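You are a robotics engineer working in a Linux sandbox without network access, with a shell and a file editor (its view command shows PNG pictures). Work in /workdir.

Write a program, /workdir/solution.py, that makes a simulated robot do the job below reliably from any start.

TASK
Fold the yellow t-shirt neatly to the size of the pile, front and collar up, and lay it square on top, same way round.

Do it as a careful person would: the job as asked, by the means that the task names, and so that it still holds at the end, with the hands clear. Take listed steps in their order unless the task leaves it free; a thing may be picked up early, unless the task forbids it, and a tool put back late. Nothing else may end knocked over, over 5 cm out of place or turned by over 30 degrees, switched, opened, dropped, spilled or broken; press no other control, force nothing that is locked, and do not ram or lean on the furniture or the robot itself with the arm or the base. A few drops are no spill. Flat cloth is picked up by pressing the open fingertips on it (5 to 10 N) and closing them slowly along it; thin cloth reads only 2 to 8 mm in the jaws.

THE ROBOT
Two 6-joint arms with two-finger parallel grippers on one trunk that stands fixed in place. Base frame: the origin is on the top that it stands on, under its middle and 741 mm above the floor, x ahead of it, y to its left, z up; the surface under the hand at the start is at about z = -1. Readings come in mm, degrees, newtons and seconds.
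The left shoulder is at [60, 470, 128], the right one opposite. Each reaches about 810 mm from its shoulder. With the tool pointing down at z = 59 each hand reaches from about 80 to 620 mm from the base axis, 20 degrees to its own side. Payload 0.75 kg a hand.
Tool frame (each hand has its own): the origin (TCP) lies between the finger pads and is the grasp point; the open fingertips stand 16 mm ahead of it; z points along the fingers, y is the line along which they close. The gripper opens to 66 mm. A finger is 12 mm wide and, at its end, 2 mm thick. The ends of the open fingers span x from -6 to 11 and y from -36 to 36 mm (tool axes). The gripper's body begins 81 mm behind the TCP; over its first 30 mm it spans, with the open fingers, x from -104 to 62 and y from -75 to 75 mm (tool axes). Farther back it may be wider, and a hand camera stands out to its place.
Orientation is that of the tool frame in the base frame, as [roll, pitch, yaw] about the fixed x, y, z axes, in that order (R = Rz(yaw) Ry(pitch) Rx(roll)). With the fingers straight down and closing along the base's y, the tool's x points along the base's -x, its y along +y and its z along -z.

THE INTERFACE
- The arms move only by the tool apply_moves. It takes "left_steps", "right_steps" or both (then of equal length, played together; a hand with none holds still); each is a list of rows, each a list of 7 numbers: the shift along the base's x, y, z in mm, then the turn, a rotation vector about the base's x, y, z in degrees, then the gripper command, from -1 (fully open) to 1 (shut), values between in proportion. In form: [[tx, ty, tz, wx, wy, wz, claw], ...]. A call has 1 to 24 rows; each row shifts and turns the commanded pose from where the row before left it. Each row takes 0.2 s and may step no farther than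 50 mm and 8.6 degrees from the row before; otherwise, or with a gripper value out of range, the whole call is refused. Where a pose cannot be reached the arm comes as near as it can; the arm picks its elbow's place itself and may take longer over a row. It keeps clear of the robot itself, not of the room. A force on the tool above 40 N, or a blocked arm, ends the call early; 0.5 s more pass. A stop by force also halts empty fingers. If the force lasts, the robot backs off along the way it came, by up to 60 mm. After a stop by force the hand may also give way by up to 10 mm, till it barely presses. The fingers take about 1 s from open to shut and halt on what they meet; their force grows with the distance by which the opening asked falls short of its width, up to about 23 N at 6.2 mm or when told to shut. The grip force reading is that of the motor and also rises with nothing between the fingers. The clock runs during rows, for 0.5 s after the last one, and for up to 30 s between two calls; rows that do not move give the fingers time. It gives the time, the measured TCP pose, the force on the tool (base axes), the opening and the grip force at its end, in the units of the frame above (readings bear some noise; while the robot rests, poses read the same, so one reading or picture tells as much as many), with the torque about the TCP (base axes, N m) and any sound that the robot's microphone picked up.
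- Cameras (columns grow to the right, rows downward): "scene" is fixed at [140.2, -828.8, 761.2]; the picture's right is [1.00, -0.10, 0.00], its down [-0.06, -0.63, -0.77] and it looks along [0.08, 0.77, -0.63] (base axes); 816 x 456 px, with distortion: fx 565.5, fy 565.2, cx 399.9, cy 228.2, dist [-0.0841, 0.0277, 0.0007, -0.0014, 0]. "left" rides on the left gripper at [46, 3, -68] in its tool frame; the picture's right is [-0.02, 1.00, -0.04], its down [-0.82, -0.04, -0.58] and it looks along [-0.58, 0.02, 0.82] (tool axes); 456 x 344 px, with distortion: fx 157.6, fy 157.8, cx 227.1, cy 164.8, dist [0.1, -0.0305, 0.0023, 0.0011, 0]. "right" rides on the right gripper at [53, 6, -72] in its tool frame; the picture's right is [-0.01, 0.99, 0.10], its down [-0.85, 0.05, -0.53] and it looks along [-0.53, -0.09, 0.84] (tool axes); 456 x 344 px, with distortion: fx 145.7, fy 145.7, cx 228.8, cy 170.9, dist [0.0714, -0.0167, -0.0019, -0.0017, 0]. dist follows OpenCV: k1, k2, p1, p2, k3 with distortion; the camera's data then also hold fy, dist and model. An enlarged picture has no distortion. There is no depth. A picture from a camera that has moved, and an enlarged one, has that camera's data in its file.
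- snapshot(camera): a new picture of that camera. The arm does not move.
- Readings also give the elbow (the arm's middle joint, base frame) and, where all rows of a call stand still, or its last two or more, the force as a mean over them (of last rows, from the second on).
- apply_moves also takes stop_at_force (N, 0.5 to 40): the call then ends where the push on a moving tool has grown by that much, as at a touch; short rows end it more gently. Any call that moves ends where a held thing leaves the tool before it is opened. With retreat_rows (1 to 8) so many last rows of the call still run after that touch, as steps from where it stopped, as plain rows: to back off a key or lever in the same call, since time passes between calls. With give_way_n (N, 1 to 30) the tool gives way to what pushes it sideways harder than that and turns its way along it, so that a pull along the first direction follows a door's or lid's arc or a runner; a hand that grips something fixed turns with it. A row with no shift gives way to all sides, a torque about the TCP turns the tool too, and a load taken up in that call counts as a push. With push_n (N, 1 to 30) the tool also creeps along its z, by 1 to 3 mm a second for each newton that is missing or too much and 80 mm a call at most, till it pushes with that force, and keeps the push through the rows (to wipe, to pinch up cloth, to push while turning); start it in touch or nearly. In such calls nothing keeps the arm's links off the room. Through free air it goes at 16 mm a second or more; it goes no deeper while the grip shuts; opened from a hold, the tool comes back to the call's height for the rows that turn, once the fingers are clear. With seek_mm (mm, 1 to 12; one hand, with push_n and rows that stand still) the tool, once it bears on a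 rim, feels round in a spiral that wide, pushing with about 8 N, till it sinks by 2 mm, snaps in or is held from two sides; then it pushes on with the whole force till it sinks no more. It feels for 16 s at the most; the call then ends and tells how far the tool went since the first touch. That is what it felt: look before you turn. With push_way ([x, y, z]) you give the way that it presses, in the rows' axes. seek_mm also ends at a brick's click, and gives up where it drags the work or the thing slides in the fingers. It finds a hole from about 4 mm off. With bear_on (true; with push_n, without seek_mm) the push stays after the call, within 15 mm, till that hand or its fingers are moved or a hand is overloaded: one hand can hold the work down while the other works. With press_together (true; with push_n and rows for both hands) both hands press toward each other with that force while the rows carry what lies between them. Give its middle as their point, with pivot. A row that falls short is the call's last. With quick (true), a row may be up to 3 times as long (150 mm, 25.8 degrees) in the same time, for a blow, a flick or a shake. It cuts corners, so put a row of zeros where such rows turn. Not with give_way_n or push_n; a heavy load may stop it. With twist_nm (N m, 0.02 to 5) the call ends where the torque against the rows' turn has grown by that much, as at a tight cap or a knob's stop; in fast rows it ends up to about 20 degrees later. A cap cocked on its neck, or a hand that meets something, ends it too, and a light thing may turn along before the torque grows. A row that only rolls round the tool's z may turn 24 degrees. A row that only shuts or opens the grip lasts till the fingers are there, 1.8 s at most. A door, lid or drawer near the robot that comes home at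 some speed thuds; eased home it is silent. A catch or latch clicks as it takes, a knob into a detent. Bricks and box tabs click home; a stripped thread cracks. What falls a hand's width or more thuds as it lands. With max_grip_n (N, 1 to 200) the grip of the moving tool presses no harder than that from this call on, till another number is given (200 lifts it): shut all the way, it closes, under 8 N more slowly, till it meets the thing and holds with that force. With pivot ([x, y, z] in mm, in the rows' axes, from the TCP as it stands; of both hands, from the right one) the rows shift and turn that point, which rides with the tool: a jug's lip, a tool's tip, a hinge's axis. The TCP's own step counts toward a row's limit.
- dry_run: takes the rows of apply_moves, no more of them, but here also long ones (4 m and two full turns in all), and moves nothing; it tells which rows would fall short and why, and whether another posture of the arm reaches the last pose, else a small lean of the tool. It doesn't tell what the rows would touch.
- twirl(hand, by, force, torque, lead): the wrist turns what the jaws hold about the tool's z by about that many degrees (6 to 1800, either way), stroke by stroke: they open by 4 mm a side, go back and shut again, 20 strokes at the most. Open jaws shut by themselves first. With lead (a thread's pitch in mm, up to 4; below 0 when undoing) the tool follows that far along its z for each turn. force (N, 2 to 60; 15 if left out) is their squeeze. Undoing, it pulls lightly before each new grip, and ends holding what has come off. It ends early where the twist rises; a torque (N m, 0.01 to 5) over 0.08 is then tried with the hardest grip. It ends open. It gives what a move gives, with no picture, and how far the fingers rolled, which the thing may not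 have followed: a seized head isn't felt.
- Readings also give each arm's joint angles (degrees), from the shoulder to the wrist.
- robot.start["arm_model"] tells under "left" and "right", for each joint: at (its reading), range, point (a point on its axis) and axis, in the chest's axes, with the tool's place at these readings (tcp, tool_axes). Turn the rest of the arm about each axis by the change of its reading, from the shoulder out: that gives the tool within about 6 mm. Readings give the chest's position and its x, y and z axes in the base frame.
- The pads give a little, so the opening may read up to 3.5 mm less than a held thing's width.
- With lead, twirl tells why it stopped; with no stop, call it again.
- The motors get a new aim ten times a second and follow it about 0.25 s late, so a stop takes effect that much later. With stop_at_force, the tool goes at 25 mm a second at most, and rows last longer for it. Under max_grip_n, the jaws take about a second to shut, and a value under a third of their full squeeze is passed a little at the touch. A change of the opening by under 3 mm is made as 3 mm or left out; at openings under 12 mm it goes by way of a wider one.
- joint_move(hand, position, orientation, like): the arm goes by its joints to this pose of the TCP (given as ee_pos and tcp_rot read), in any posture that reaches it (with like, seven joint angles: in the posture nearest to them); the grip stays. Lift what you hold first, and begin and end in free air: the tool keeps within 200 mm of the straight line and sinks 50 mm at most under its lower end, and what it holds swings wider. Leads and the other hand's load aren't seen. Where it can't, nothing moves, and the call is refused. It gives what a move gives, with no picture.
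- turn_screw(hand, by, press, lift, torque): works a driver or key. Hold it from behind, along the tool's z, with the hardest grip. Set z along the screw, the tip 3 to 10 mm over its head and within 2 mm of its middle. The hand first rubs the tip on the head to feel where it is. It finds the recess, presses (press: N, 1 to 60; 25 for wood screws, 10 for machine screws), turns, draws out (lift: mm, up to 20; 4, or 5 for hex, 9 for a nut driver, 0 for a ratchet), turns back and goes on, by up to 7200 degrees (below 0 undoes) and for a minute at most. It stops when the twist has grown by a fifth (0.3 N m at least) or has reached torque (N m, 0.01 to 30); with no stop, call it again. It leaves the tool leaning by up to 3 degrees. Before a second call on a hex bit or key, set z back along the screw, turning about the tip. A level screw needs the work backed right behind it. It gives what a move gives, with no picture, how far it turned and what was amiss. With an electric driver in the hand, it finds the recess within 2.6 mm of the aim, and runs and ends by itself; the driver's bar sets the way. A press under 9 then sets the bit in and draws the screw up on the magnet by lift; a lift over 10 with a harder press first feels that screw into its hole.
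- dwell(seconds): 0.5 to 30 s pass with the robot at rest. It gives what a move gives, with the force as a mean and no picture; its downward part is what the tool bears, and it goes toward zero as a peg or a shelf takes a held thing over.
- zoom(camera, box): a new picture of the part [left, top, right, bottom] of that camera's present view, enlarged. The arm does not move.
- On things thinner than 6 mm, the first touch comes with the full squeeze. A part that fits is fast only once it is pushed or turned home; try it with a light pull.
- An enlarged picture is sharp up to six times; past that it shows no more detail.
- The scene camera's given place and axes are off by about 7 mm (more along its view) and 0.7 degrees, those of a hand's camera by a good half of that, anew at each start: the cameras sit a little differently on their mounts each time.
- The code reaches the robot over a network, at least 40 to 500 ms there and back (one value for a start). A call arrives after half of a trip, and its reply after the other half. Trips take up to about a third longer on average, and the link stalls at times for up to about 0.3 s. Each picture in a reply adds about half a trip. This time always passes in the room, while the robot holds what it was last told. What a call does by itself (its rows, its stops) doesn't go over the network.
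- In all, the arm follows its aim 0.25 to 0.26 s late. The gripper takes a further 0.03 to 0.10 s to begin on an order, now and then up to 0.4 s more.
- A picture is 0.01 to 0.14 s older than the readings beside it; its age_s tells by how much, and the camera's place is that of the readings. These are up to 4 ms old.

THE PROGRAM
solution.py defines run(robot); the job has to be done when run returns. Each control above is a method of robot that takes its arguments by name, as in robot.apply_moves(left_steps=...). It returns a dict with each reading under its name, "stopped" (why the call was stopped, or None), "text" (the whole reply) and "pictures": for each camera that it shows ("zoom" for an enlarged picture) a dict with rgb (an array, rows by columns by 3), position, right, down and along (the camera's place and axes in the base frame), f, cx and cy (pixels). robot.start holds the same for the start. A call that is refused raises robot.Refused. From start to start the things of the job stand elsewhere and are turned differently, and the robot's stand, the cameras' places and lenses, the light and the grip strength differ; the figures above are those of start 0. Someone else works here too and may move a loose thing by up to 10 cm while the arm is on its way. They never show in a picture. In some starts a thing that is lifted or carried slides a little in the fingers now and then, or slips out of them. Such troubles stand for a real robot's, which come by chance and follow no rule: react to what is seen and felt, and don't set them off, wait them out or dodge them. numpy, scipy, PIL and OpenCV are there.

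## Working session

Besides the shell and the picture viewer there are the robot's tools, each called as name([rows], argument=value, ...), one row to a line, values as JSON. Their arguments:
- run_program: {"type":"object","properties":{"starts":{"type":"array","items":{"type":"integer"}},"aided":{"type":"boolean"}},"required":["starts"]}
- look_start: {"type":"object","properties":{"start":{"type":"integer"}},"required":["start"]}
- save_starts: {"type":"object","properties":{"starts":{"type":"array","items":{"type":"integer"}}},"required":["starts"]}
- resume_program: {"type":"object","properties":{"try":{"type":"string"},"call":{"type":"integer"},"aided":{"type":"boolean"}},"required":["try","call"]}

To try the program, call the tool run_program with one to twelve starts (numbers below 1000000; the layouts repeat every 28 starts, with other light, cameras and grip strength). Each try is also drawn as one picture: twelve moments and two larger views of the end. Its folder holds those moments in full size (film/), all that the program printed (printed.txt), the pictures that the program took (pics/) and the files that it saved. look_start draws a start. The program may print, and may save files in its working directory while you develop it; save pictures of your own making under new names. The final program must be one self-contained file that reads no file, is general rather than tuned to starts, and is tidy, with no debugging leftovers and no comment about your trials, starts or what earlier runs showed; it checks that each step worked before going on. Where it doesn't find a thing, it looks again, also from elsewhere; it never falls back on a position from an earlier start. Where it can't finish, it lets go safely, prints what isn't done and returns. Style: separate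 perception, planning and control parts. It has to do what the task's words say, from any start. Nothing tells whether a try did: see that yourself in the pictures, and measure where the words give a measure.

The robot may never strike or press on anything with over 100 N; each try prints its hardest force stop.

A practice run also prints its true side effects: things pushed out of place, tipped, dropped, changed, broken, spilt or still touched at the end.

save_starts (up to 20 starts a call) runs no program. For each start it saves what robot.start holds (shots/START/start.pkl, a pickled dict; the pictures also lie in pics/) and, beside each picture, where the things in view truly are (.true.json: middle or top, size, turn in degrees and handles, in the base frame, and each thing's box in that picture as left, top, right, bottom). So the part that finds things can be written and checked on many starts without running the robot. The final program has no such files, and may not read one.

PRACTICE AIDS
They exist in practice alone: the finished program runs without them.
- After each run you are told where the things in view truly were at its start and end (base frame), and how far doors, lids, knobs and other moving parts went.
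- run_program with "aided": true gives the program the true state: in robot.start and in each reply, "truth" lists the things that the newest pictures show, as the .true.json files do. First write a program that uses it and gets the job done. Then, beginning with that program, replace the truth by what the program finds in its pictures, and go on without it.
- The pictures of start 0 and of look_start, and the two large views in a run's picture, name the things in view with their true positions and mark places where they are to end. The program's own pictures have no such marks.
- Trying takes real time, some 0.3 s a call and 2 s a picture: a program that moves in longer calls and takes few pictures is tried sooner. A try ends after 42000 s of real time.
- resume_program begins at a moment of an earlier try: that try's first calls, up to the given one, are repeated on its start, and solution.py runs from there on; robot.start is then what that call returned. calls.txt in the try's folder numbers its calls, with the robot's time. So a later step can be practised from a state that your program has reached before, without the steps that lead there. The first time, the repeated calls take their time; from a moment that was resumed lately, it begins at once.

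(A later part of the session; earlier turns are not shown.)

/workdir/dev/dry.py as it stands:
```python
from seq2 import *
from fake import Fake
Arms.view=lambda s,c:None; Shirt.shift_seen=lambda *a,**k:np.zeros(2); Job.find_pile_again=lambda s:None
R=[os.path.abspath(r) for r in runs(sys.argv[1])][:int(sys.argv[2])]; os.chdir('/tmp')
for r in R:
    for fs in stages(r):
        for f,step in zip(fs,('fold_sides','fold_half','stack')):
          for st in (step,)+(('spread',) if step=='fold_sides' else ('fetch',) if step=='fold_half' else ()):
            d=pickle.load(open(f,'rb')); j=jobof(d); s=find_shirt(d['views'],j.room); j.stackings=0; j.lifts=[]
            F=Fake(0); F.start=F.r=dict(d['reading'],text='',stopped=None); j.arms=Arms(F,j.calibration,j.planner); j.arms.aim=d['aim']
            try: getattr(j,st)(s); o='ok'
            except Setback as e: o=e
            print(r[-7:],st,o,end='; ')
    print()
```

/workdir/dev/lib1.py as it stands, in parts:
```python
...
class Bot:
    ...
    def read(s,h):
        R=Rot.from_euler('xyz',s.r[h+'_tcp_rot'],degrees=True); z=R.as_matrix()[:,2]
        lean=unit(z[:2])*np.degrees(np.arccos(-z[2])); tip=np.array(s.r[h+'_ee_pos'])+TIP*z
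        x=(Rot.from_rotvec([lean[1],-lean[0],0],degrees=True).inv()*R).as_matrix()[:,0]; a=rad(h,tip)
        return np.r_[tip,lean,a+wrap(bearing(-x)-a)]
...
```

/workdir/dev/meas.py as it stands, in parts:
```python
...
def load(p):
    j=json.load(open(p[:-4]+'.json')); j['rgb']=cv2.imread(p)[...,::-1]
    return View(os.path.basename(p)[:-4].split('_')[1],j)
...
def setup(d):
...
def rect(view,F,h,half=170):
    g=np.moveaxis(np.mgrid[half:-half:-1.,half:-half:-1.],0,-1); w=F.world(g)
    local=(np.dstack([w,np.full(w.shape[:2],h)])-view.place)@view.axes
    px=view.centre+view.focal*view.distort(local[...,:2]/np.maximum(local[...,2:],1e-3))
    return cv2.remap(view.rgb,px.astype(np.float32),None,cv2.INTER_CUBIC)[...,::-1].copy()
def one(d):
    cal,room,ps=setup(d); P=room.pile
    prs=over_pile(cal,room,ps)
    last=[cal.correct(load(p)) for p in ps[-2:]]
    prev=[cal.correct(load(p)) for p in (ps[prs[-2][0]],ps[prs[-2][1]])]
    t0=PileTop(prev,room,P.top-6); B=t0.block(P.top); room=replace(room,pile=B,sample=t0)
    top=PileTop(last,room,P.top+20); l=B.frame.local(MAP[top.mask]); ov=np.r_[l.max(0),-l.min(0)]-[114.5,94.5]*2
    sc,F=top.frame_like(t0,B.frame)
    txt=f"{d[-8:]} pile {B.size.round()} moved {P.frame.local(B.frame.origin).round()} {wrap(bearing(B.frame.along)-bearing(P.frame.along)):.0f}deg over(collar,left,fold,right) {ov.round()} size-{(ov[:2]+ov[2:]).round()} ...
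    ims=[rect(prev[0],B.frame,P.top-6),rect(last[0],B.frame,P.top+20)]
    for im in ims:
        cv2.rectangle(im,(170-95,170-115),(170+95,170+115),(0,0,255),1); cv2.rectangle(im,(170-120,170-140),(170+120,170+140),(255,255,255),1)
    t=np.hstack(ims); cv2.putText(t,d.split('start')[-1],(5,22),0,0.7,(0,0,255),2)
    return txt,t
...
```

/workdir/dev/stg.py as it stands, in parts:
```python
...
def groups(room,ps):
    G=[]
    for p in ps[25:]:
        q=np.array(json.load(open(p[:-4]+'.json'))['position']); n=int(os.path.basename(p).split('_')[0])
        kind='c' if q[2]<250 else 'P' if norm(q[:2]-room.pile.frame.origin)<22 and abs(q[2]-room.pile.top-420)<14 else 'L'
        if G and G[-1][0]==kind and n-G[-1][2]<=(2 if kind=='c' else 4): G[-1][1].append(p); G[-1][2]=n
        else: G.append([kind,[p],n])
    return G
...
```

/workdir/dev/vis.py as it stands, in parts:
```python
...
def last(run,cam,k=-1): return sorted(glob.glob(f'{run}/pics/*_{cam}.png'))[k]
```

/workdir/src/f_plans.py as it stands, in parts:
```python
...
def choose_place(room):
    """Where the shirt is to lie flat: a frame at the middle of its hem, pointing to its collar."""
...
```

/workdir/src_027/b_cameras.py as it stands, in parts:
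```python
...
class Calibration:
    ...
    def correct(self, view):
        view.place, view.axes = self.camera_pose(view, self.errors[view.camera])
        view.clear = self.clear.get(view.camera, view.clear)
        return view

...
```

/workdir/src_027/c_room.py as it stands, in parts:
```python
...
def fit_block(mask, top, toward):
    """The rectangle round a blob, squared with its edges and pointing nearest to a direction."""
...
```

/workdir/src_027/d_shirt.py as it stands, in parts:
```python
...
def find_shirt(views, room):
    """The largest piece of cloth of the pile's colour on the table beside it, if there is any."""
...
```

```bash
cd /workdir/dev; python dry.py 026 3 2>&1 | tail -5; cd ..; cat src/[a-h]_*.py > solution.py; python -m py_compile solution.py; awk 'length>112' solution.py; diff dev/solution_027.py solution.py
```

```text
start80 fold_sides ok; start80 spread ok; start80 fold_half ok; start80 fetch ok; start80 stack ok; start80 fold_sides ok; start80 spread ok; start80 fold_half ok; start80 fetch ok; start80 stack ok; 
start81 fold_sides ok; start81 spread ok; start81 fold_half ok; start81 fetch ok; start81 stack ok; 
start82 fold_sides ok; start82 spread ok; start82 fold_half ok; start82 fetch ok; start82 stack ok; 
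745c745
< PILE_LEEWAY = np.r_[14, 14, 7, 7, [0] * (len(RADII) - 4)]     # the fingers have to work close to the pile
---
> PILE_LEEWAY = np.r_[14, 14, [0] * (len(RADII) - 2)]     # the fingertips have to work on the pile
884c884,885
< NEAREST_HANG, FULL_REACH = 95, 780
---
> FULL_REACH, FULL_REACH_SAG = 780, 10
> NEAREST_HANG, LEFTMOST_HANG = 95, 300
891a893
> FINGER_BACK, FINGER_ROOM = 17, 38   # how far outside a held edge the outer finger is, and the room it needs
938a941
>         beyond_hang = frame.world((length, 15 - BODY_WIDTH * width))[1] - LEFTMOST_HANG
939a943
>                 - 2 * min(room.pile.gap(points).min(), 70) + 2 * max(beyond_hang, 0)
945a950,955
> def off_pile(place, inward, pile):
>     """A place on the shirt's edge, moved in as far as leaves room for the outer finger beside the pile."""
>     places = place + np.outer(np.arange(0, 37, 3), inward)
>     return places[np.minimum(pile.gap(places - FINGER_BACK * inward), FINGER_ROOM).argmax()]
> 
> 
1050c1060
<             lay = Lay(*SIDEWAYS, 0, room.table, hang, widest)
---
>             lay = Lay(*SIDEWAYS, 0, room.table + FULL_REACH_SAG, hang, widest)
1055c1065
<             start[1] = min(start[1], SHOULDERS[0, 1] - 170 - max(widest, norm(across) - 30) / 2)
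---
>             start[1] = min(start[1], LEFTMOST_HANG - max(widest, norm(across) - 30) / 2)
1057,1058c1067,1069
<         yield Hold(np.array([left.place, right.place]), np.array([left.inward, right.inward]),
<                    24 if part == "hem" else 38, lay, BOTH, 2 * abs(wrap(bearing(across) - 110)) + 300 * wrong)
---
>         places = [off_pile(corner.place, corner.inward, room.pile) for corner in (left, right)]
>         yield Hold(np.array(places), np.array([left.inward, right.inward]), 24 if part == "hem" else 38,
>                    lay, BOTH, 2 * abs(wrap(bearing(across) - 110)) + 300 * wrong)
1072,1073c1083,1084
<     return [Hold(np.array([corner.place] * 2), np.array([corner.inward] * 2), 30,
<                  lambda taken: drawing_route(taken, place, room), only(k),
---
>     return [Hold(np.array([off_pile(corner.place, corner.inward, room.pile)] * 2),
>                  np.array([corner.inward] * 2), 30, lambda taken: drawing_route(taken, place, room), only(k),
1103c1114,1115
<     grips = np.array([shirt.side_grip(frame, length, part, side) for part in ("hem", "sleeve")])
---
>     grips = [off_pile(shirt.side_grip(frame, length, part, side), -side * leftward(frame.along), room.pile)
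>              for part in ("hem", "sleeve")]
```

run_program(starts=[128,129,130,131,132,133,134,135,136,137,138,139])

```text
start 128: the program ran to its end; ended at 784 s after 517 calls; force stops 0; side effects: none; picture: runs/033_start128/film.png
truly, at the start (base frame, mm): yellow t-shirt middle [234.0, 15.0, 22.0], its own corners (two of the hem, then the upper outer ends) [[247.0, 2.0, -3.0], [241.0, 68.0, -3.0], [238.0, 110.0, 1.0], [261.0, -80.0, -3.0]], the middle of its top edge [284.0, 119.0, -2.0], 24% lying open; folded yellow t-shirt middle [276.0, -285.0, 48.0], turned -61.0 degrees; folded yellow t-shirt middle [285.0, -286.0, 27.0], turned -60.0 degrees; folded yellow t-shirt middle [278.0, -285.0, 6.0], turned -62.0 degrees; price sign middle [542.0, -320.0, 48.0], turned -150.0 degrees
truly, at the end (base frame, mm): yellow t-shirt middle [264.0, -298.0, 79.0], its own corners (two of the hem, then the upper outer ends) [[286.0, -258.0, 70.0], [315.0, -312.0, 88.0], [309.0, -262.0, 97.0], [327.0, -263.0, 89.0]], the middle of its top edge [376.0, -250.0, 60.0], 27% lying open; folded yellow t-shirt middle [276.0, -285.0, 48.0], turned -61.0 degrees; folded yellow t-shirt middle [285.0, -286.0, 27.0], turned -60.0 degrees; folded yellow t-shirt middle [278.0, -285.0, 6.0], turned -62.0 degrees
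Trying again, since a move ended early: stopped in row 4 (left hand): the held thing left the tool; the commanded pose is now the measured one.
The t-shirt is folded and lies on the pile.

start 129: the program ran to its end; ended at 310 s after 212 calls; force stops 0; side effects: none; picture: runs/033_start129/film.png
truly, at the start (base frame, mm): yellow t-shirt middle [182.0, 112.0, 24.0], its own corners (two of the hem, then the upper outer ends) [[200.0, 106.0, 0.0], [163.0, 162.0, 0.0], [140.0, 197.0, 4.0], [251.0, 41.0, 0.0]], the middle of its top edge [176.0, 226.0, 0.0], 24% lying open; price sign middle [565.0, -233.0, 50.0], turned -69.0 degrees; picnic flask middle [316.0, -792.0, 85.0], turned -85.0 degrees; paper plates box middle [629.0, -753.0, 159.0], turned -77.0 degrees; folded yellow t-shirt middle [130.0, -203.0, 51.0], turned -66.0 degrees; picnic beaker middle [222.0, -800.0, 40.0], turned -85.0 degrees; folded yellow t-shirt middle [141.0, -201.0, 29.0], turned -65.0 degrees; folded yellow t-shirt middle [134.0, -197.0, 9.0], turned -67.0 degrees
truly, at the end (base frame, mm): yellow t-shirt middle [116.0, -214.0, 77.0], its own corners (two of the hem, then the upper outer ends) [[145.0, -167.0, 81.0], [156.0, -227.0, 69.0], [203.0, -233.0, 62.0], [186.0, -209.0, 62.0]], the middle of its top edge [236.0, -162.0, 63.0], 29% lying open; folded yellow t-shirt middle [130.0, -203.0, 51.0], turned -66.0 degrees; folded yellow t-shirt middle [141.0, -201.0, 29.0], turned -65.0 degrees
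The t-shirt is folded and lies on the pile.

start 130: the program ran to its end; ended at 867 s after 600 calls; force stops 0; side effects: none; picture: runs/033_start130/film.png
truly, at the start (base frame, mm): yellow t-shirt middle [276.0, 110.0, 25.0], its own corners (two of the hem, then the upper outer ends) [[291.0, 99.0, 0.0], [272.0, 163.0, 0.0], [259.0, 204.0, 4.0], [323.0, 23.0, 0.0]], the middle of its top edge [303.0, 222.0, 0.0], 24% lying open; folded yellow t-shirt middle [224.0, -270.0, 51.0], turned -70.0 degrees; folded yellow t-shirt middle [234.0, -273.0, 30.0], turned -69.0 degrees; folded yellow t-shirt middle [226.0, -270.0, 9.0], turned -72.0 degrees; price sign middle [426.0, -309.0, 51.0], turned -100.0 degrees
truly, at the end (base frame, mm): yellow t-shirt middle [201.0, -277.0, 81.0], its own corners (two of the hem, then the upper outer ends) [[252.0, -221.0, 79.0], [276.0, -289.0, 77.0], [215.0, -223.0, 94.0], [265.0, -318.0, 77.0]], the middle of its top edge [305.0, -226.0, 63.0], 26% lying open; folded yellow t-shirt middle [224.0, -270.0, 51.0], turned -70.0 degrees; folded yellow t-shirt middle [234.0, -273.0, 30.0], turned -69.0 degrees; price sign middle [426.0, -309.0, 51.0], turned -100.0 degrees; folded yellow t-shirt middle [226.0, -270.0, 9.0], turned -72.0 degrees
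Trying again, since the shirt is not where it was seen.
Trying again, since the shirt is not where it was seen.
The t-shirt is folded and lies on the pile.

start 131: the program ran to its end; ended at 861 s after 565 calls; force stops 0; side effects: none; picture: runs/033_start131/film.png
truly, at the start (base frame, mm): yellow t-shirt middle [207.0, 97.0, 18.0], its own corners (two of the hem, then the upper outer ends) [[225.0, 91.0, -7.0], [187.0, 146.0, -6.0], [162.0, 180.0, -2.0], [278.0, 29.0, -7.0]], the middle of its top edge [197.0, 211.0, -6.0], 24% lying open; folded yellow t-shirt middle [129.0, -225.0, 44.0], turned -112.0 degrees; folded yellow t-shirt middle [136.0, -228.0, 23.0], turned -111.0 degrees; folded yellow t-shirt middle [132.0, -219.0, 2.0], turned -114.0 degrees; price sign middle [497.0, -260.0, 44.0], turned -103.0 degrees
truly, at the end (base frame, mm): yellow t-shirt middle [111.0, -213.0, 70.0], its own corners (two of the hem, then the upper outer ends) [[176.0, -203.0, 67.0], [135.0, -294.0, 66.0], [169.0, -235.0, 79.0], [175.0, -216.0, 84.0]], the middle of its top edge [231.0, -258.0, 56.0], 31% lying open; folded yellow t-shirt middle [129.0, -225.0, 44.0], turned -112.0 degrees; folded yellow t-shirt middle [136.0, -228.0, 23.0], turned -111.0 degrees; picnic flask middle [314.0, -775.0, 78.0], turned -87.0 degrees
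Trying again, since a move ended early: stopped in row 13 (right hand): the held thing left the tool; the commanded pose is now the measured one.
Trying again, since the fingers did not catch the cloth.
Trying again, since the fingers did not catch the cloth.
Trying again, since no safe way for the arms was found.
The t-shirt is folded and lies on the pile.

start 132: the program ran to its end; ended at 873 s after 502 calls; force stops 0; side effects: none; picture: runs/033_start132/film.png
truly, at the start (base frame, mm): yellow t-shirt middle [246.0, 130.0, 22.0], its own corners (two of the hem, then the upper outer ends) [[260.0, 117.0, -3.0], [250.0, 183.0, -3.0], [242.0, 225.0, 1.0], [281.0, 37.0, -3.0]], the middle of its top edge [288.0, 237.0, -2.0], 24% lying open; price sign middle [509.0, -329.0, 48.0], turned -53.0 degrees; paper plates box middle [502.0, -815.0, 156.0], turned -87.0 degrees; folded yellow t-shirt middle [137.0, -238.0, 48.0], turned -83.0 degrees; folded yellow t-shirt middle [149.0, -234.0, 27.0], turned -82.0 degrees; folded yellow t-shirt middle [143.0, -228.0, 6.0], turned -85.0 degrees; picnic flask middle [187.0, -796.0, 82.0], turned -95.0 degrees
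truly, at the end (base frame, mm): yellow t-shirt middle [121.0, -244.0, 75.0], its own corners (two of the hem, then the upper outer ends) [[205.0, -198.0, 69.0], [146.0, -285.0, 83.0], [154.0, -220.0, 73.0], [171.0, -278.0, 76.0]], the middle of its top edge [238.0, -235.0, 60.0], 27% lying open; folded yellow t-shirt middle [137.0, -237.0, 48.0], turned -83.0 degrees; folded yellow t-shirt middle [149.0, -234.0, 27.0], turned -82.0 degrees; price sign middle [509.0, -329.0, 48.0], turned -53.0 degrees
Trying again, since a move ended early: stopped in row 1 (left hand): the held thing left the tool; the commanded pose is now the measured one.
The t-shirt is folded and lies on the pile.

start 133: the program ran to its end; ended at 326 s after 234 calls; force stops 0; side effects: none; picture: runs/033_start133/film.png
truly, at the start (base frame, mm): yellow t-shirt middle [197.0, 35.0, 23.0], its own corners (two of the hem, then the upper outer ends) [[215.0, 29.0, -1.0], [177.0, 84.0, -1.0], [152.0, 118.0, 3.0], [269.0, -33.0, -2.0]], the middle of its top edge [187.0, 149.0, -1.0], 24% lying open; folded yellow t-shirt middle [174.0, -245.0, 50.0], turned -106.0 degrees; folded yellow t-shirt middle [182.0, -253.0, 28.0], turned -105.0 degrees; folded yellow t-shirt middle [178.0, -244.0, 8.0], turned -107.0 degrees; price sign middle [517.0, -423.0, 49.0], turned -54.0 degrees
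truly, at the end (base frame, mm): yellow t-shirt middle [152.0, -241.0, 77.0], its own corners (two of the hem, then the upper outer ends) [[218.0, -235.0, 69.0], [190.0, -307.0, 70.0], [199.0, -296.0, 76.0], [180.0, -292.0, 77.0]], the middle of its top edge [271.0, -259.0, 62.0], 27% lying open; folded yellow t-shirt middle [174.0, -245.0, 50.0], turned -106.0 degrees; folded yellow t-shirt middle [182.0, -253.0, 28.0], turned -105.0 degrees; price sign middle [517.0, -423.0, 49.0], turned -54.0 degrees; folded yellow t-shirt middle [178.0, -244.0, 8.0], turned -107.0 degrees
The t-shirt is folded and lies on the pile.

start 134: the program ran to its end; ended at 1378 s after 891 calls; force stops 0; side effects: none; picture: runs/033_start134/film.png
truly, at the start (base frame, mm): yellow t-shirt middle [149.0, 177.0, 22.0], its own corners (two of the hem, then the upper outer ends) [[166.0, 169.0, -2.0], [137.0, 229.0, -2.0], [118.0, 267.0, 2.0], [208.0, 98.0, -3.0]], the middle of its top edge [158.0, 292.0, -2.0], 24% lying open; price sign middle [514.0, -304.0, 48.0], turned -72.0 degrees; folded yellow t-shirt middle [156.0, -268.0, 48.0], turned -122.0 degrees; folded yellow t-shirt middle [162.0, -271.0, 27.0], turned -121.0 degrees; folded yellow t-shirt middle [159.0, -263.0, 7.0], turned -123.0 degrees; paper plates box middle [567.0, -807.0, 157.0], turned -83.0 degrees; picnic flask middle [252.0, -810.0, 83.0], turned -91.0 degrees; picnic beaker middle [157.0, -808.0, 38.0], turned -91.0 degrees
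truly, at the end (base frame, mm): yellow t-shirt middle [140.0, -260.0, 75.0], its own corners (two of the hem, then the upper outer ends) [[236.0, -267.0, 60.0], [168.0, -321.0, 73.0], [206.0, -227.0, 84.0], [181.0, -320.0, 66.0]], the middle of its top edge [243.0, -321.0, 60.0], 28% lying open; folded yellow t-shirt middle [156.0, -267.0, 48.0], turned -122.0 degrees; folded yellow t-shirt middle [162.0, -271.0, 27.0], turned -121.0 degrees; folded yellow t-shirt middle [159.0, -263.0, 7.0], turned -123.0 degrees; price sign middle [514.0, -304.0, 48.0], turned -72.0 degrees
Trying again, since a move ended early: stopped in row 1 (right hand): the held thing left the tool; the commanded pose is now the measured one.
The t-shirt is folded and lies on the pile.

start 135: the program ran to its end; ended at 298 s after 217 calls; force stops 0; side effects: none; picture: runs/033_start135/film.png
truly, at the start (base frame, mm): yellow t-shirt middle [155.0, 224.0, 23.0], its own corners (two of the hem, then the upper outer ends) [[173.0, 220.0, -2.0], [130.0, 271.0, -2.0], [103.0, 303.0, 2.0], [232.0, 162.0, -2.0]], the middle of its top edge [135.0, 337.0, -2.0], 24% lying open; picnic flask middle [370.0, -749.0, 83.0], turned -84.0 degrees; paper plates box middle [682.0, -704.0, 157.0], turned -76.0 degrees; picnic beaker middle [276.0, -760.0, 38.0], turned -84.0 degrees; folded yellow t-shirt middle [146.0, -253.0, 49.0], turned -76.0 degrees; folded yellow t-shirt middle [157.0, -247.0, 28.0], turned -75.0 degrees; price sign middle [605.0, -189.0, 48.0], turned -110.0 degrees; folded yellow t-shirt middle [150.0, -244.0, 7.0], turned -77.0 degrees; picnic beaker middle [182.0, -771.0, 38.0], turned -84.0 degrees
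truly, at the end (base frame, mm): yellow t-shirt middle [132.0, -257.0, 77.0], its own corners (two of the hem, then the upper outer ends) [[201.0, -196.0, 64.0], [185.0, -262.0, 75.0], [174.0, -219.0, 84.0], [206.0, -278.0, 76.0]], the middle of its top edge [243.0, -229.0, 61.0], 25% lying open; folded yellow t-shirt middle [145.0, -253.0, 49.0], turned -76.0 degrees; folded yellow t-shirt middle [157.0, -247.0, 28.0], turned -75.0 degrees; picnic flask middle [370.0, -749.0, 83.0], turned -84.0 degrees; folded yellow t-shirt middle [150.0, -244.0, 7.0], turned -77.0 degrees
The t-shirt is folded and lies on the pile.

start 136: the program ran to its end; ended at 374 s after 229 calls; force stops 0; side effects: none; picture: runs/033_start136/film.png
truly, at the start (base frame, mm): yellow t-shirt middle [189.0, 131.0, 25.0], its own corners (two of the hem, then the upper outer ends) [[204.0, 120.0, 0.0], [188.0, 184.0, 0.0], [177.0, 225.0, 4.0], [232.0, 42.0, 0.0]], the middle of its top edge [221.0, 241.0, 1.0], 24% lying open; price sign middle [537.0, -270.0, 51.0], turned -61.0 degrees; folded yellow t-shirt middle [260.0, -196.0, 51.0], turned -75.0 degrees; folded yellow t-shirt middle [272.0, -190.0, 30.0], turned -74.0 degrees; folded yellow t-shirt middle [265.0, -186.0, 9.0], turned -77.0 degrees; picnic flask middle [296.0, -847.0, 85.0], turned -86.0 degrees; paper plates box middle [610.0, -816.0, 159.0], turned -78.0 degrees
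truly, at the end (base frame, mm): yellow t-shirt middle [243.0, -198.0, 77.0], its own corners (two of the hem, then the upper outer ends) [[282.0, -119.0, 63.0], [313.0, -235.0, 68.0], [298.0, -136.0, 74.0], [310.0, -235.0, 79.0]], the middle of its top edge [362.0, -168.0, 63.0], 28% lying open; folded yellow t-shirt middle [260.0, -196.0, 51.0], turned -75.0 degrees; folded yellow t-shirt middle [272.0, -190.0, 30.0], turned -74.0 degrees; folded yellow t-shirt middle [265.0, -186.0, 9.0], turned -77.0 degrees
The t-shirt is folded and lies on the pile.

start 137: the program ran to its end; ended at 831 s after 540 calls; force stops 0; side effects: none; picture: runs/033_start137/film.png
truly, at the start (base frame, mm): yellow t-shirt middle [129.0, 127.0, 17.0], its own corners (two of the hem, then the upper outer ends) [[147.0, 120.0, -7.0], [114.0, 178.0, -7.0], [92.0, 214.0, -3.0], [194.0, 52.0, -8.0]], the middle of its top edge [130.0, 242.0, -7.0], 24% lying open; folded yellow t-shirt middle [232.0, -228.0, 43.0], turned -80.0 degrees; price sign middle [573.0, -244.0, 43.0], turned -127.0 degrees; folded yellow t-shirt middle [244.0, -223.0, 22.0], turned -79.0 degrees; folded yellow t-shirt middle [238.0, -221.0, 1.0], turned -81.0 degrees; picnic flask middle [352.0, -843.0, 77.0], turned -85.0 degrees; paper plates box middle [665.0, -803.0, 151.0], turned -76.0 degrees; picnic beaker middle [258.0, -852.0, 33.0], turned -85.0 degrees
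truly, at the end (base frame, mm): yellow t-shirt middle [211.0, -230.0, 72.0], its own corners (two of the hem, then the upper outer ends) [[258.0, -162.0, 63.0], [268.0, -259.0, 76.0], [246.0, -189.0, 80.0], [265.0, -203.0, 74.0]], the middle of its top edge [324.0, -209.0, 55.0], 27% lying open; folded yellow t-shirt middle [232.0, -228.0, 43.0], turned -80.0 degrees; folded yellow t-shirt middle [244.0, -223.0, 22.0], turned -78.0 degrees; folded yellow t-shirt middle [238.0, -221.0, 1.0], turned -81.0 degrees
The t-shirt is folded and lies on the pile.

start 138: the program ran to its end; ended at 1858 s after 1055 calls; force stops 0; side effects: none; picture: runs/033_start138/film.png
truly, at the start (base frame, mm): yellow t-shirt middle [177.0, 155.0, 23.0], its own corners (two of the hem, then the upper outer ends) [[196.0, 155.0, -1.0], [145.0, 198.0, -1.0], [112.0, 225.0, 3.0], [263.0, 108.0, -2.0]], the middle of its top edge [138.0, 264.0, -1.0], 24% lying open; price sign middle [546.0, -304.0, 49.0], turned -56.0 degrees; folded yellow t-shirt middle [249.0, -216.0, 49.0], turned -99.0 degrees; folded yellow t-shirt middle [258.0, -224.0, 28.0], turned -98.0 degrees; folded yellow t-shirt middle [252.0, -216.0, 7.0], turned -101.0 degrees; picnic flask middle [373.0, -830.0, 83.0], turned -84.0 degrees; picnic beaker middle [279.0, -840.0, 38.0], turned -84.0 degrees; paper plates box middle [685.0, -786.0, 157.0], turned -76.0 degrees
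truly, at the end (base frame, mm): yellow t-shirt middle [234.0, -210.0, 76.0], its own corners (two of the hem, then the upper outer ends) [[315.0, -175.0, 74.0], [284.0, -275.0, 71.0], [232.0, -210.0, 80.0], [259.0, -241.0, 82.0]], the middle of its top edge [352.0, -223.0, 61.0], 28% lying open; folded yellow t-shirt middle [248.0, -216.0, 49.0], turned -99.0 degrees; folded yellow t-shirt middle [258.0, -224.0, 28.0], turned -98.0 degrees; folded yellow t-shirt middle [252.0, -216.0, 7.0], turned -101.0 degrees
Trying again, since the fingers did not catch the cloth.
Trying again, since the fingers did not catch the cloth.
Trying again, since the fingers did not catch the cloth.
Trying again, since the fingers did not catch the cloth.
The t-shirt is folded and lies on the pile.

start 139: the program ran to its end; ended at 405 s after 231 calls; force stops 0; side effects: none; picture: runs/033_start139/film.png
truly, at the start (base frame, mm): yellow t-shirt middle [171.0, 41.0, 20.0], its own corners (two of the hem, then the upper outer ends) [[185.0, 28.0, -5.0], [177.0, 94.0, -5.0], [172.0, 136.0, -1.0], [201.0, -53.0, -5.0]], the middle of its top edge [218.0, 146.0, -5.0], 24% lying open; price sign middle [477.0, -281.0, 45.0], turned -62.0 degrees; paper plates box middle [512.0, -852.0, 154.0], turned -83.0 degrees; folded yellow t-shirt middle [128.0, -203.0, 46.0], turned -104.0 degrees; folded yellow t-shirt middle [136.0, -213.0, 25.0], turned -103.0 degrees; folded yellow t-shirt middle [131.0, -205.0, 4.0], turned -106.0 degrees
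truly, at the end (base frame, mm): yellow t-shirt middle [116.0, -198.0, 71.0], its own corners (two of the hem, then the upper outer ends) [[208.0, -162.0, 61.0], [150.0, -321.0, 27.0], [156.0, -219.0, 71.0], [137.0, -236.0, 68.0]], the middle of its top edge [234.0, -215.0, 58.0], 30% lying open; folded yellow t-shirt middle [128.0, -203.0, 46.0], turned -104.0 degrees; price sign middle [477.0, -281.0, 45.0], turned -62.0 degrees; folded yellow t-shirt middle [136.0, -213.0, 25.0], turned -103.0 degrees
The t-shirt is folded and lies on the pile.
```

save_starts(starts=[128,129,130,131,132,133,134,135,136,137,138,139])

```text
shots/128: start.pkl, pics/000_scene.true.json, pics/000_right.true.json, pics/000_left.true.json
shots/129: start.pkl, pics/000_scene.true.json, pics/000_right.true.json, pics/000_left.true.json
shots/130: start.pkl, pics/000_scene.true.json, pics/000_right.true.json, pics/000_left.true.json
shots/131: start.pkl, pics/000_scene.true.json, pics/000_right.true.json, pics/000_left.true.json
shots/132: start.pkl, pics/000_scene.true.json, pics/000_right.true.json, pics/000_left.true.json
shots/133: start.pkl, pics/000_scene.true.json, pics/000_right.true.json, pics/000_left.true.json
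shots/134: start.pkl, pics/000_scene.true.json, pics/000_right.true.json, pics/000_left.true.json
shots/135: start.pkl, pics/000_scene.true.json, pics/000_right.true.json, pics/000_left.true.json
shots/136: start.pkl, pics/000_scene.true.json, pics/000_right.true.json, pics/000_left.true.json
shots/137: start.pkl, pics/000_scene.true.json, pics/000_right.true.json, pics/000_left.true.json
shots/138: start.pkl, pics/000_scene.true.json, pics/000_right.true.json, pics/000_left.true.json
shots/139: start.pkl, pics/000_scene.true.json, pics/000_right.true.json, pics/000_left.true.json
```

```bash
cd /workdir; cp -r src src_033; cp solution.py dev/solution_033.py; cd dev; python - <<'EOF'
s=open('meas.py').read()
s=s.replace("ims=[rect(prev[0],B.frame,P.top-6),rect(last[0],B.frame,P.top+20)]","ims=[rect(v,B.frame,P.top+20) for v in last]")
open('meas.py','w').write(s)
EOF
python meas.py 033; python stg.py 033
```

```text
start128 pile [223. 187.] moved [-0. -0.] 0deg over(collar,left,fold,right) [ 2. -6. 11. 10.] size-[13.  5.] print angle -4 off [  9. -11.] looks 4
start129 pile [223. 188.] moved [ 0. -0.] 0deg over(collar,left,fold,right) [ 6.  1. 12.  3.] size-[19.  4.] print angle -1 off [12. -8.] looks 3
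start130 pile [224. 188.] moved [-1. -0.] 0deg over(collar,left,fold,right) [-9.  7. 14. -2.] size-[5. 6.] print angle 2 off [-4. 12.] looks 7
start131 pile [222. 186.] moved [0. 0.] 0deg over(collar,left,fold,right) [ 0.  9. 12. 10.] size-[12. 18.] print angle 1 off [8. 6.] looks 7
start132 pile [223. 188.] moved [0. 0.] -0deg over(collar,left,fold,right) [-2. -3.  9.  9.] size-[7. 6.] print angle -5 off [  9. -13.] looks 6
start133 pile [226. 190.] moved [-1. -0.] -0deg over(collar,left,fold,right) [-5.  5. 14. 16.] size-[ 9. 21.] print angle 3 off [ 3. 12.] looks 3
start134 pile [223. 189.] moved [-0. -0.] 1deg over(collar,left,fold,right) [-3.  4. 11.  9.] size-[ 9. 14.] print angle -1 off [  6. -10.] looks 8
start135 pile [220. 184.] moved [0. 0.] -0deg over(collar,left,fold,right) [-7.  2.  2.  0.] size-[-4.  2.] print angle 0 off [ 6. -2.] looks 3
start136 pile [221. 184.] moved [-0.  0.] -0deg over(collar,left,fold,right) [-2. 15.  7.  6.] size-[ 6. 21.] print angle 0 off [ 8. -6.] looks 4
start137 pile [220. 184.] moved [0. 0.] -0deg over(collar,left,fold,right) [-11.   3.   5.   4.] size-[-6.  7.] print angle 2 off [-2. -2.] looks 4
start138 pile [221. 187.] moved [-1. -0.] 0deg over(collar,left,fold,right) [-2. 11.  2.  5.] size-[ 0. 16.] print angle 2 off [10.  4.] looks 14
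start139 pile [224. 188.] moved [0. 0.] 0deg over(collar,left,fold,right) [-0.  7.  6. 20.] size-[ 6. 27.] print angle 0 off [16.  4.] looks 3
128 .2.2.2.2.2.rrllP.2.2.2.2.2.2.2.2.2.2.2.rrll.2.P2P
129 .2.2.2.rlll.2.P2P
130 .2.2.2.2.rlll.2.P2P.lP.lP.2.2.2.2.2.2.2.2.2.2.2.rrll.2.P2P
131 .2.2P.22P.22P.l.2.2.2.2.2.2.rlll.2P.2.2.2.2.rlll.2.P2P
132 .2.2.2.2.rlll.2.P22P.2.2.2.2.2P.2.2.rlll.2.P2P
133 .2.2.2.2.rrll.2.P2P
134 .2.2.2.rrll.2.P2P.2.2.2.2.2.2.2P.2.2.2.2.22.2.2.2.2.2.rlll.2.P2P.2.2.2.2.2.rrll.2.P2P
135 .2.2.2.rlll.2.P2P
136 .2.2.2.2.rlll.2.P2P
137 .2.2.2.2.2.2.rllll.l.2.2.2.2.2.2.2.2.2.2.rlll.2.P2P
138 .2.2.2.2.2.rrll.2.P2P.2.22P.2.2.2.2.2.2.2.2.22P.22P.22P.l.22.2.2.2.2.2.rlll.2.P2P.2.2.2.2.2.2.rlll.2.P2P
139 .2.2.2.2.rlll.2.P2P
```

View /workdir/pics/meas.png

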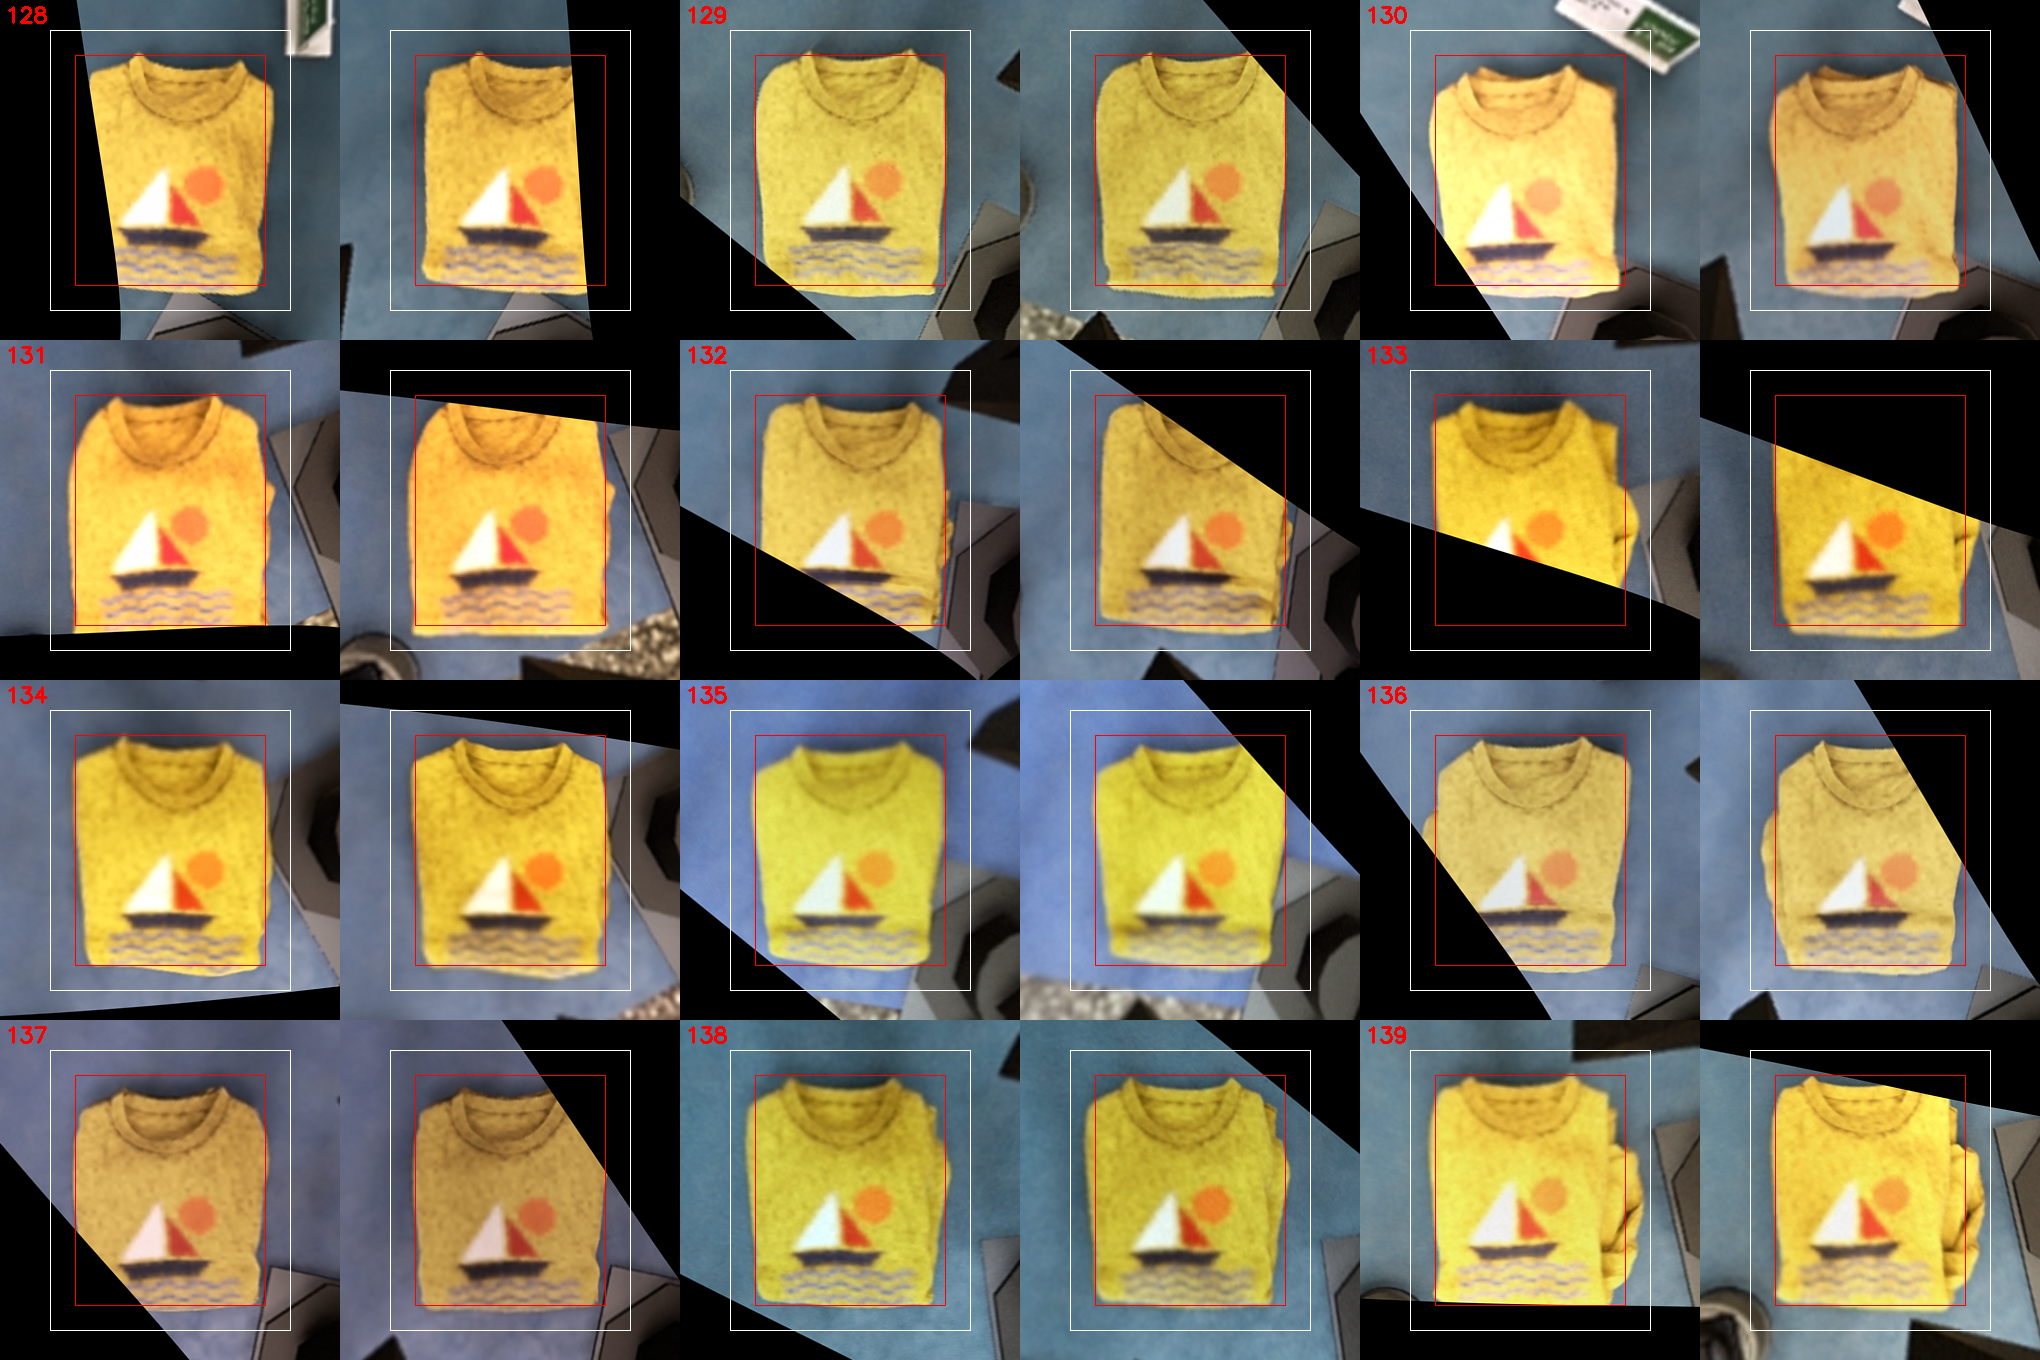

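View /workdir/pics/stg.png

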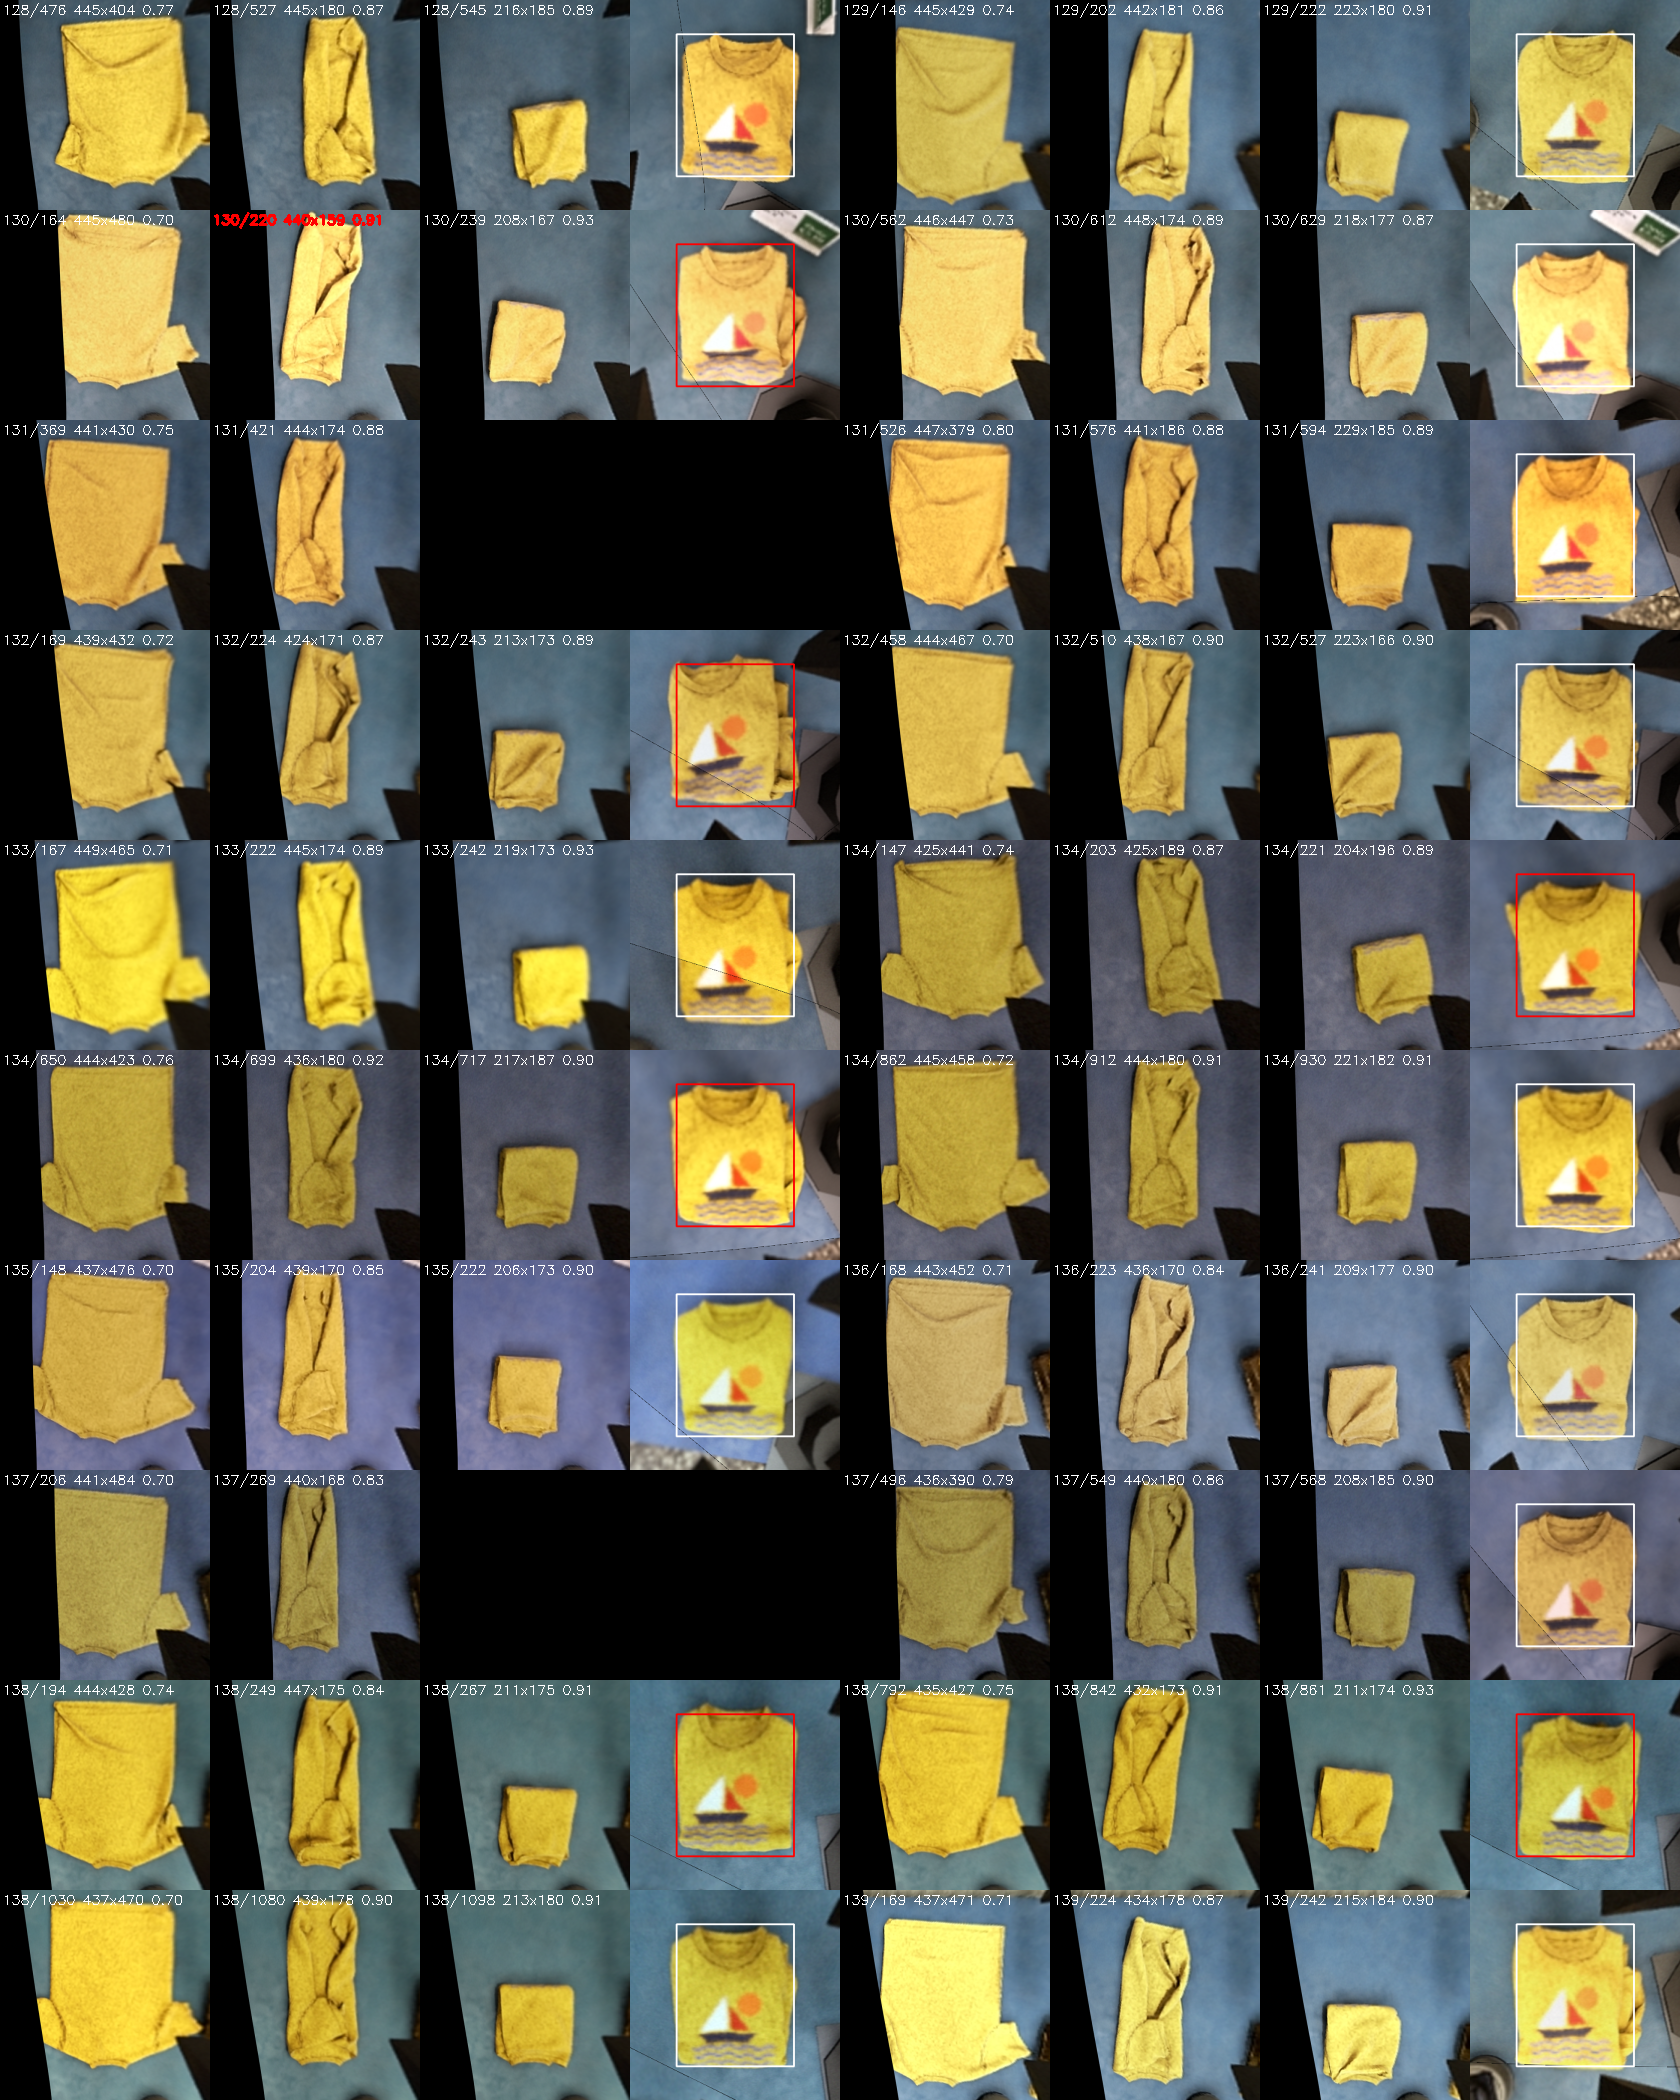

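```bash
cd /workdir/dev; cat > z1.py <<'EOF'
from stg import *
rows=[]
for a in sys.argv[2:]:
    n,k=a.split('/'); k=int(k); d=f'/workdir/runs/{sys.argv[1]}_start{n}'
    cal,room,ps=setup(d); room.table=room.pile.top-59; G=groups(room,ps); pl=choose_place(room)
    i=[g[2] for g in G].index(k); vs=[cal.correct(load(p)) for p in G[i][1]]; sh=find_shirt(vs,room); b=fit_block(sh.mask,0,-pl.along)
    row=[cv2.imread(G[i-2][1][0]),cv2.imread(G[i-1][1][0])]
    row+=[cv2.resize(rect(v,b.frame,room.table+10,240)[:,120:360],(172,344),interpolation=cv2.INTER_AREA) for v in vs[:2]]
    row+=[cv2.imread(p) for p in G[i+1][1][:1]]
    j=[j for j in range(i+1,len(G)) if G[j][0]=='L'][0]; vs=[cal.correct(load(p)) for p in G[j][1]]
    row+=[cv2.resize(rect(v,b.frame,room.table+20,240)[:,120:360],(172,344),interpolation=cv2.INTER_AREA) for v in vs[:2]]
    rows.append(np.hstack(row)); cv2.putText(rows[-1],a,(5,20),0,0.6,(0,0,255),2)
cv2.imwrite('/workdir/pics/z1.png',np.vstack(rows))
EOF
python z1.py 033 133/222 139/224 132/224 130/220 135/204
```

```text
(no output)
```

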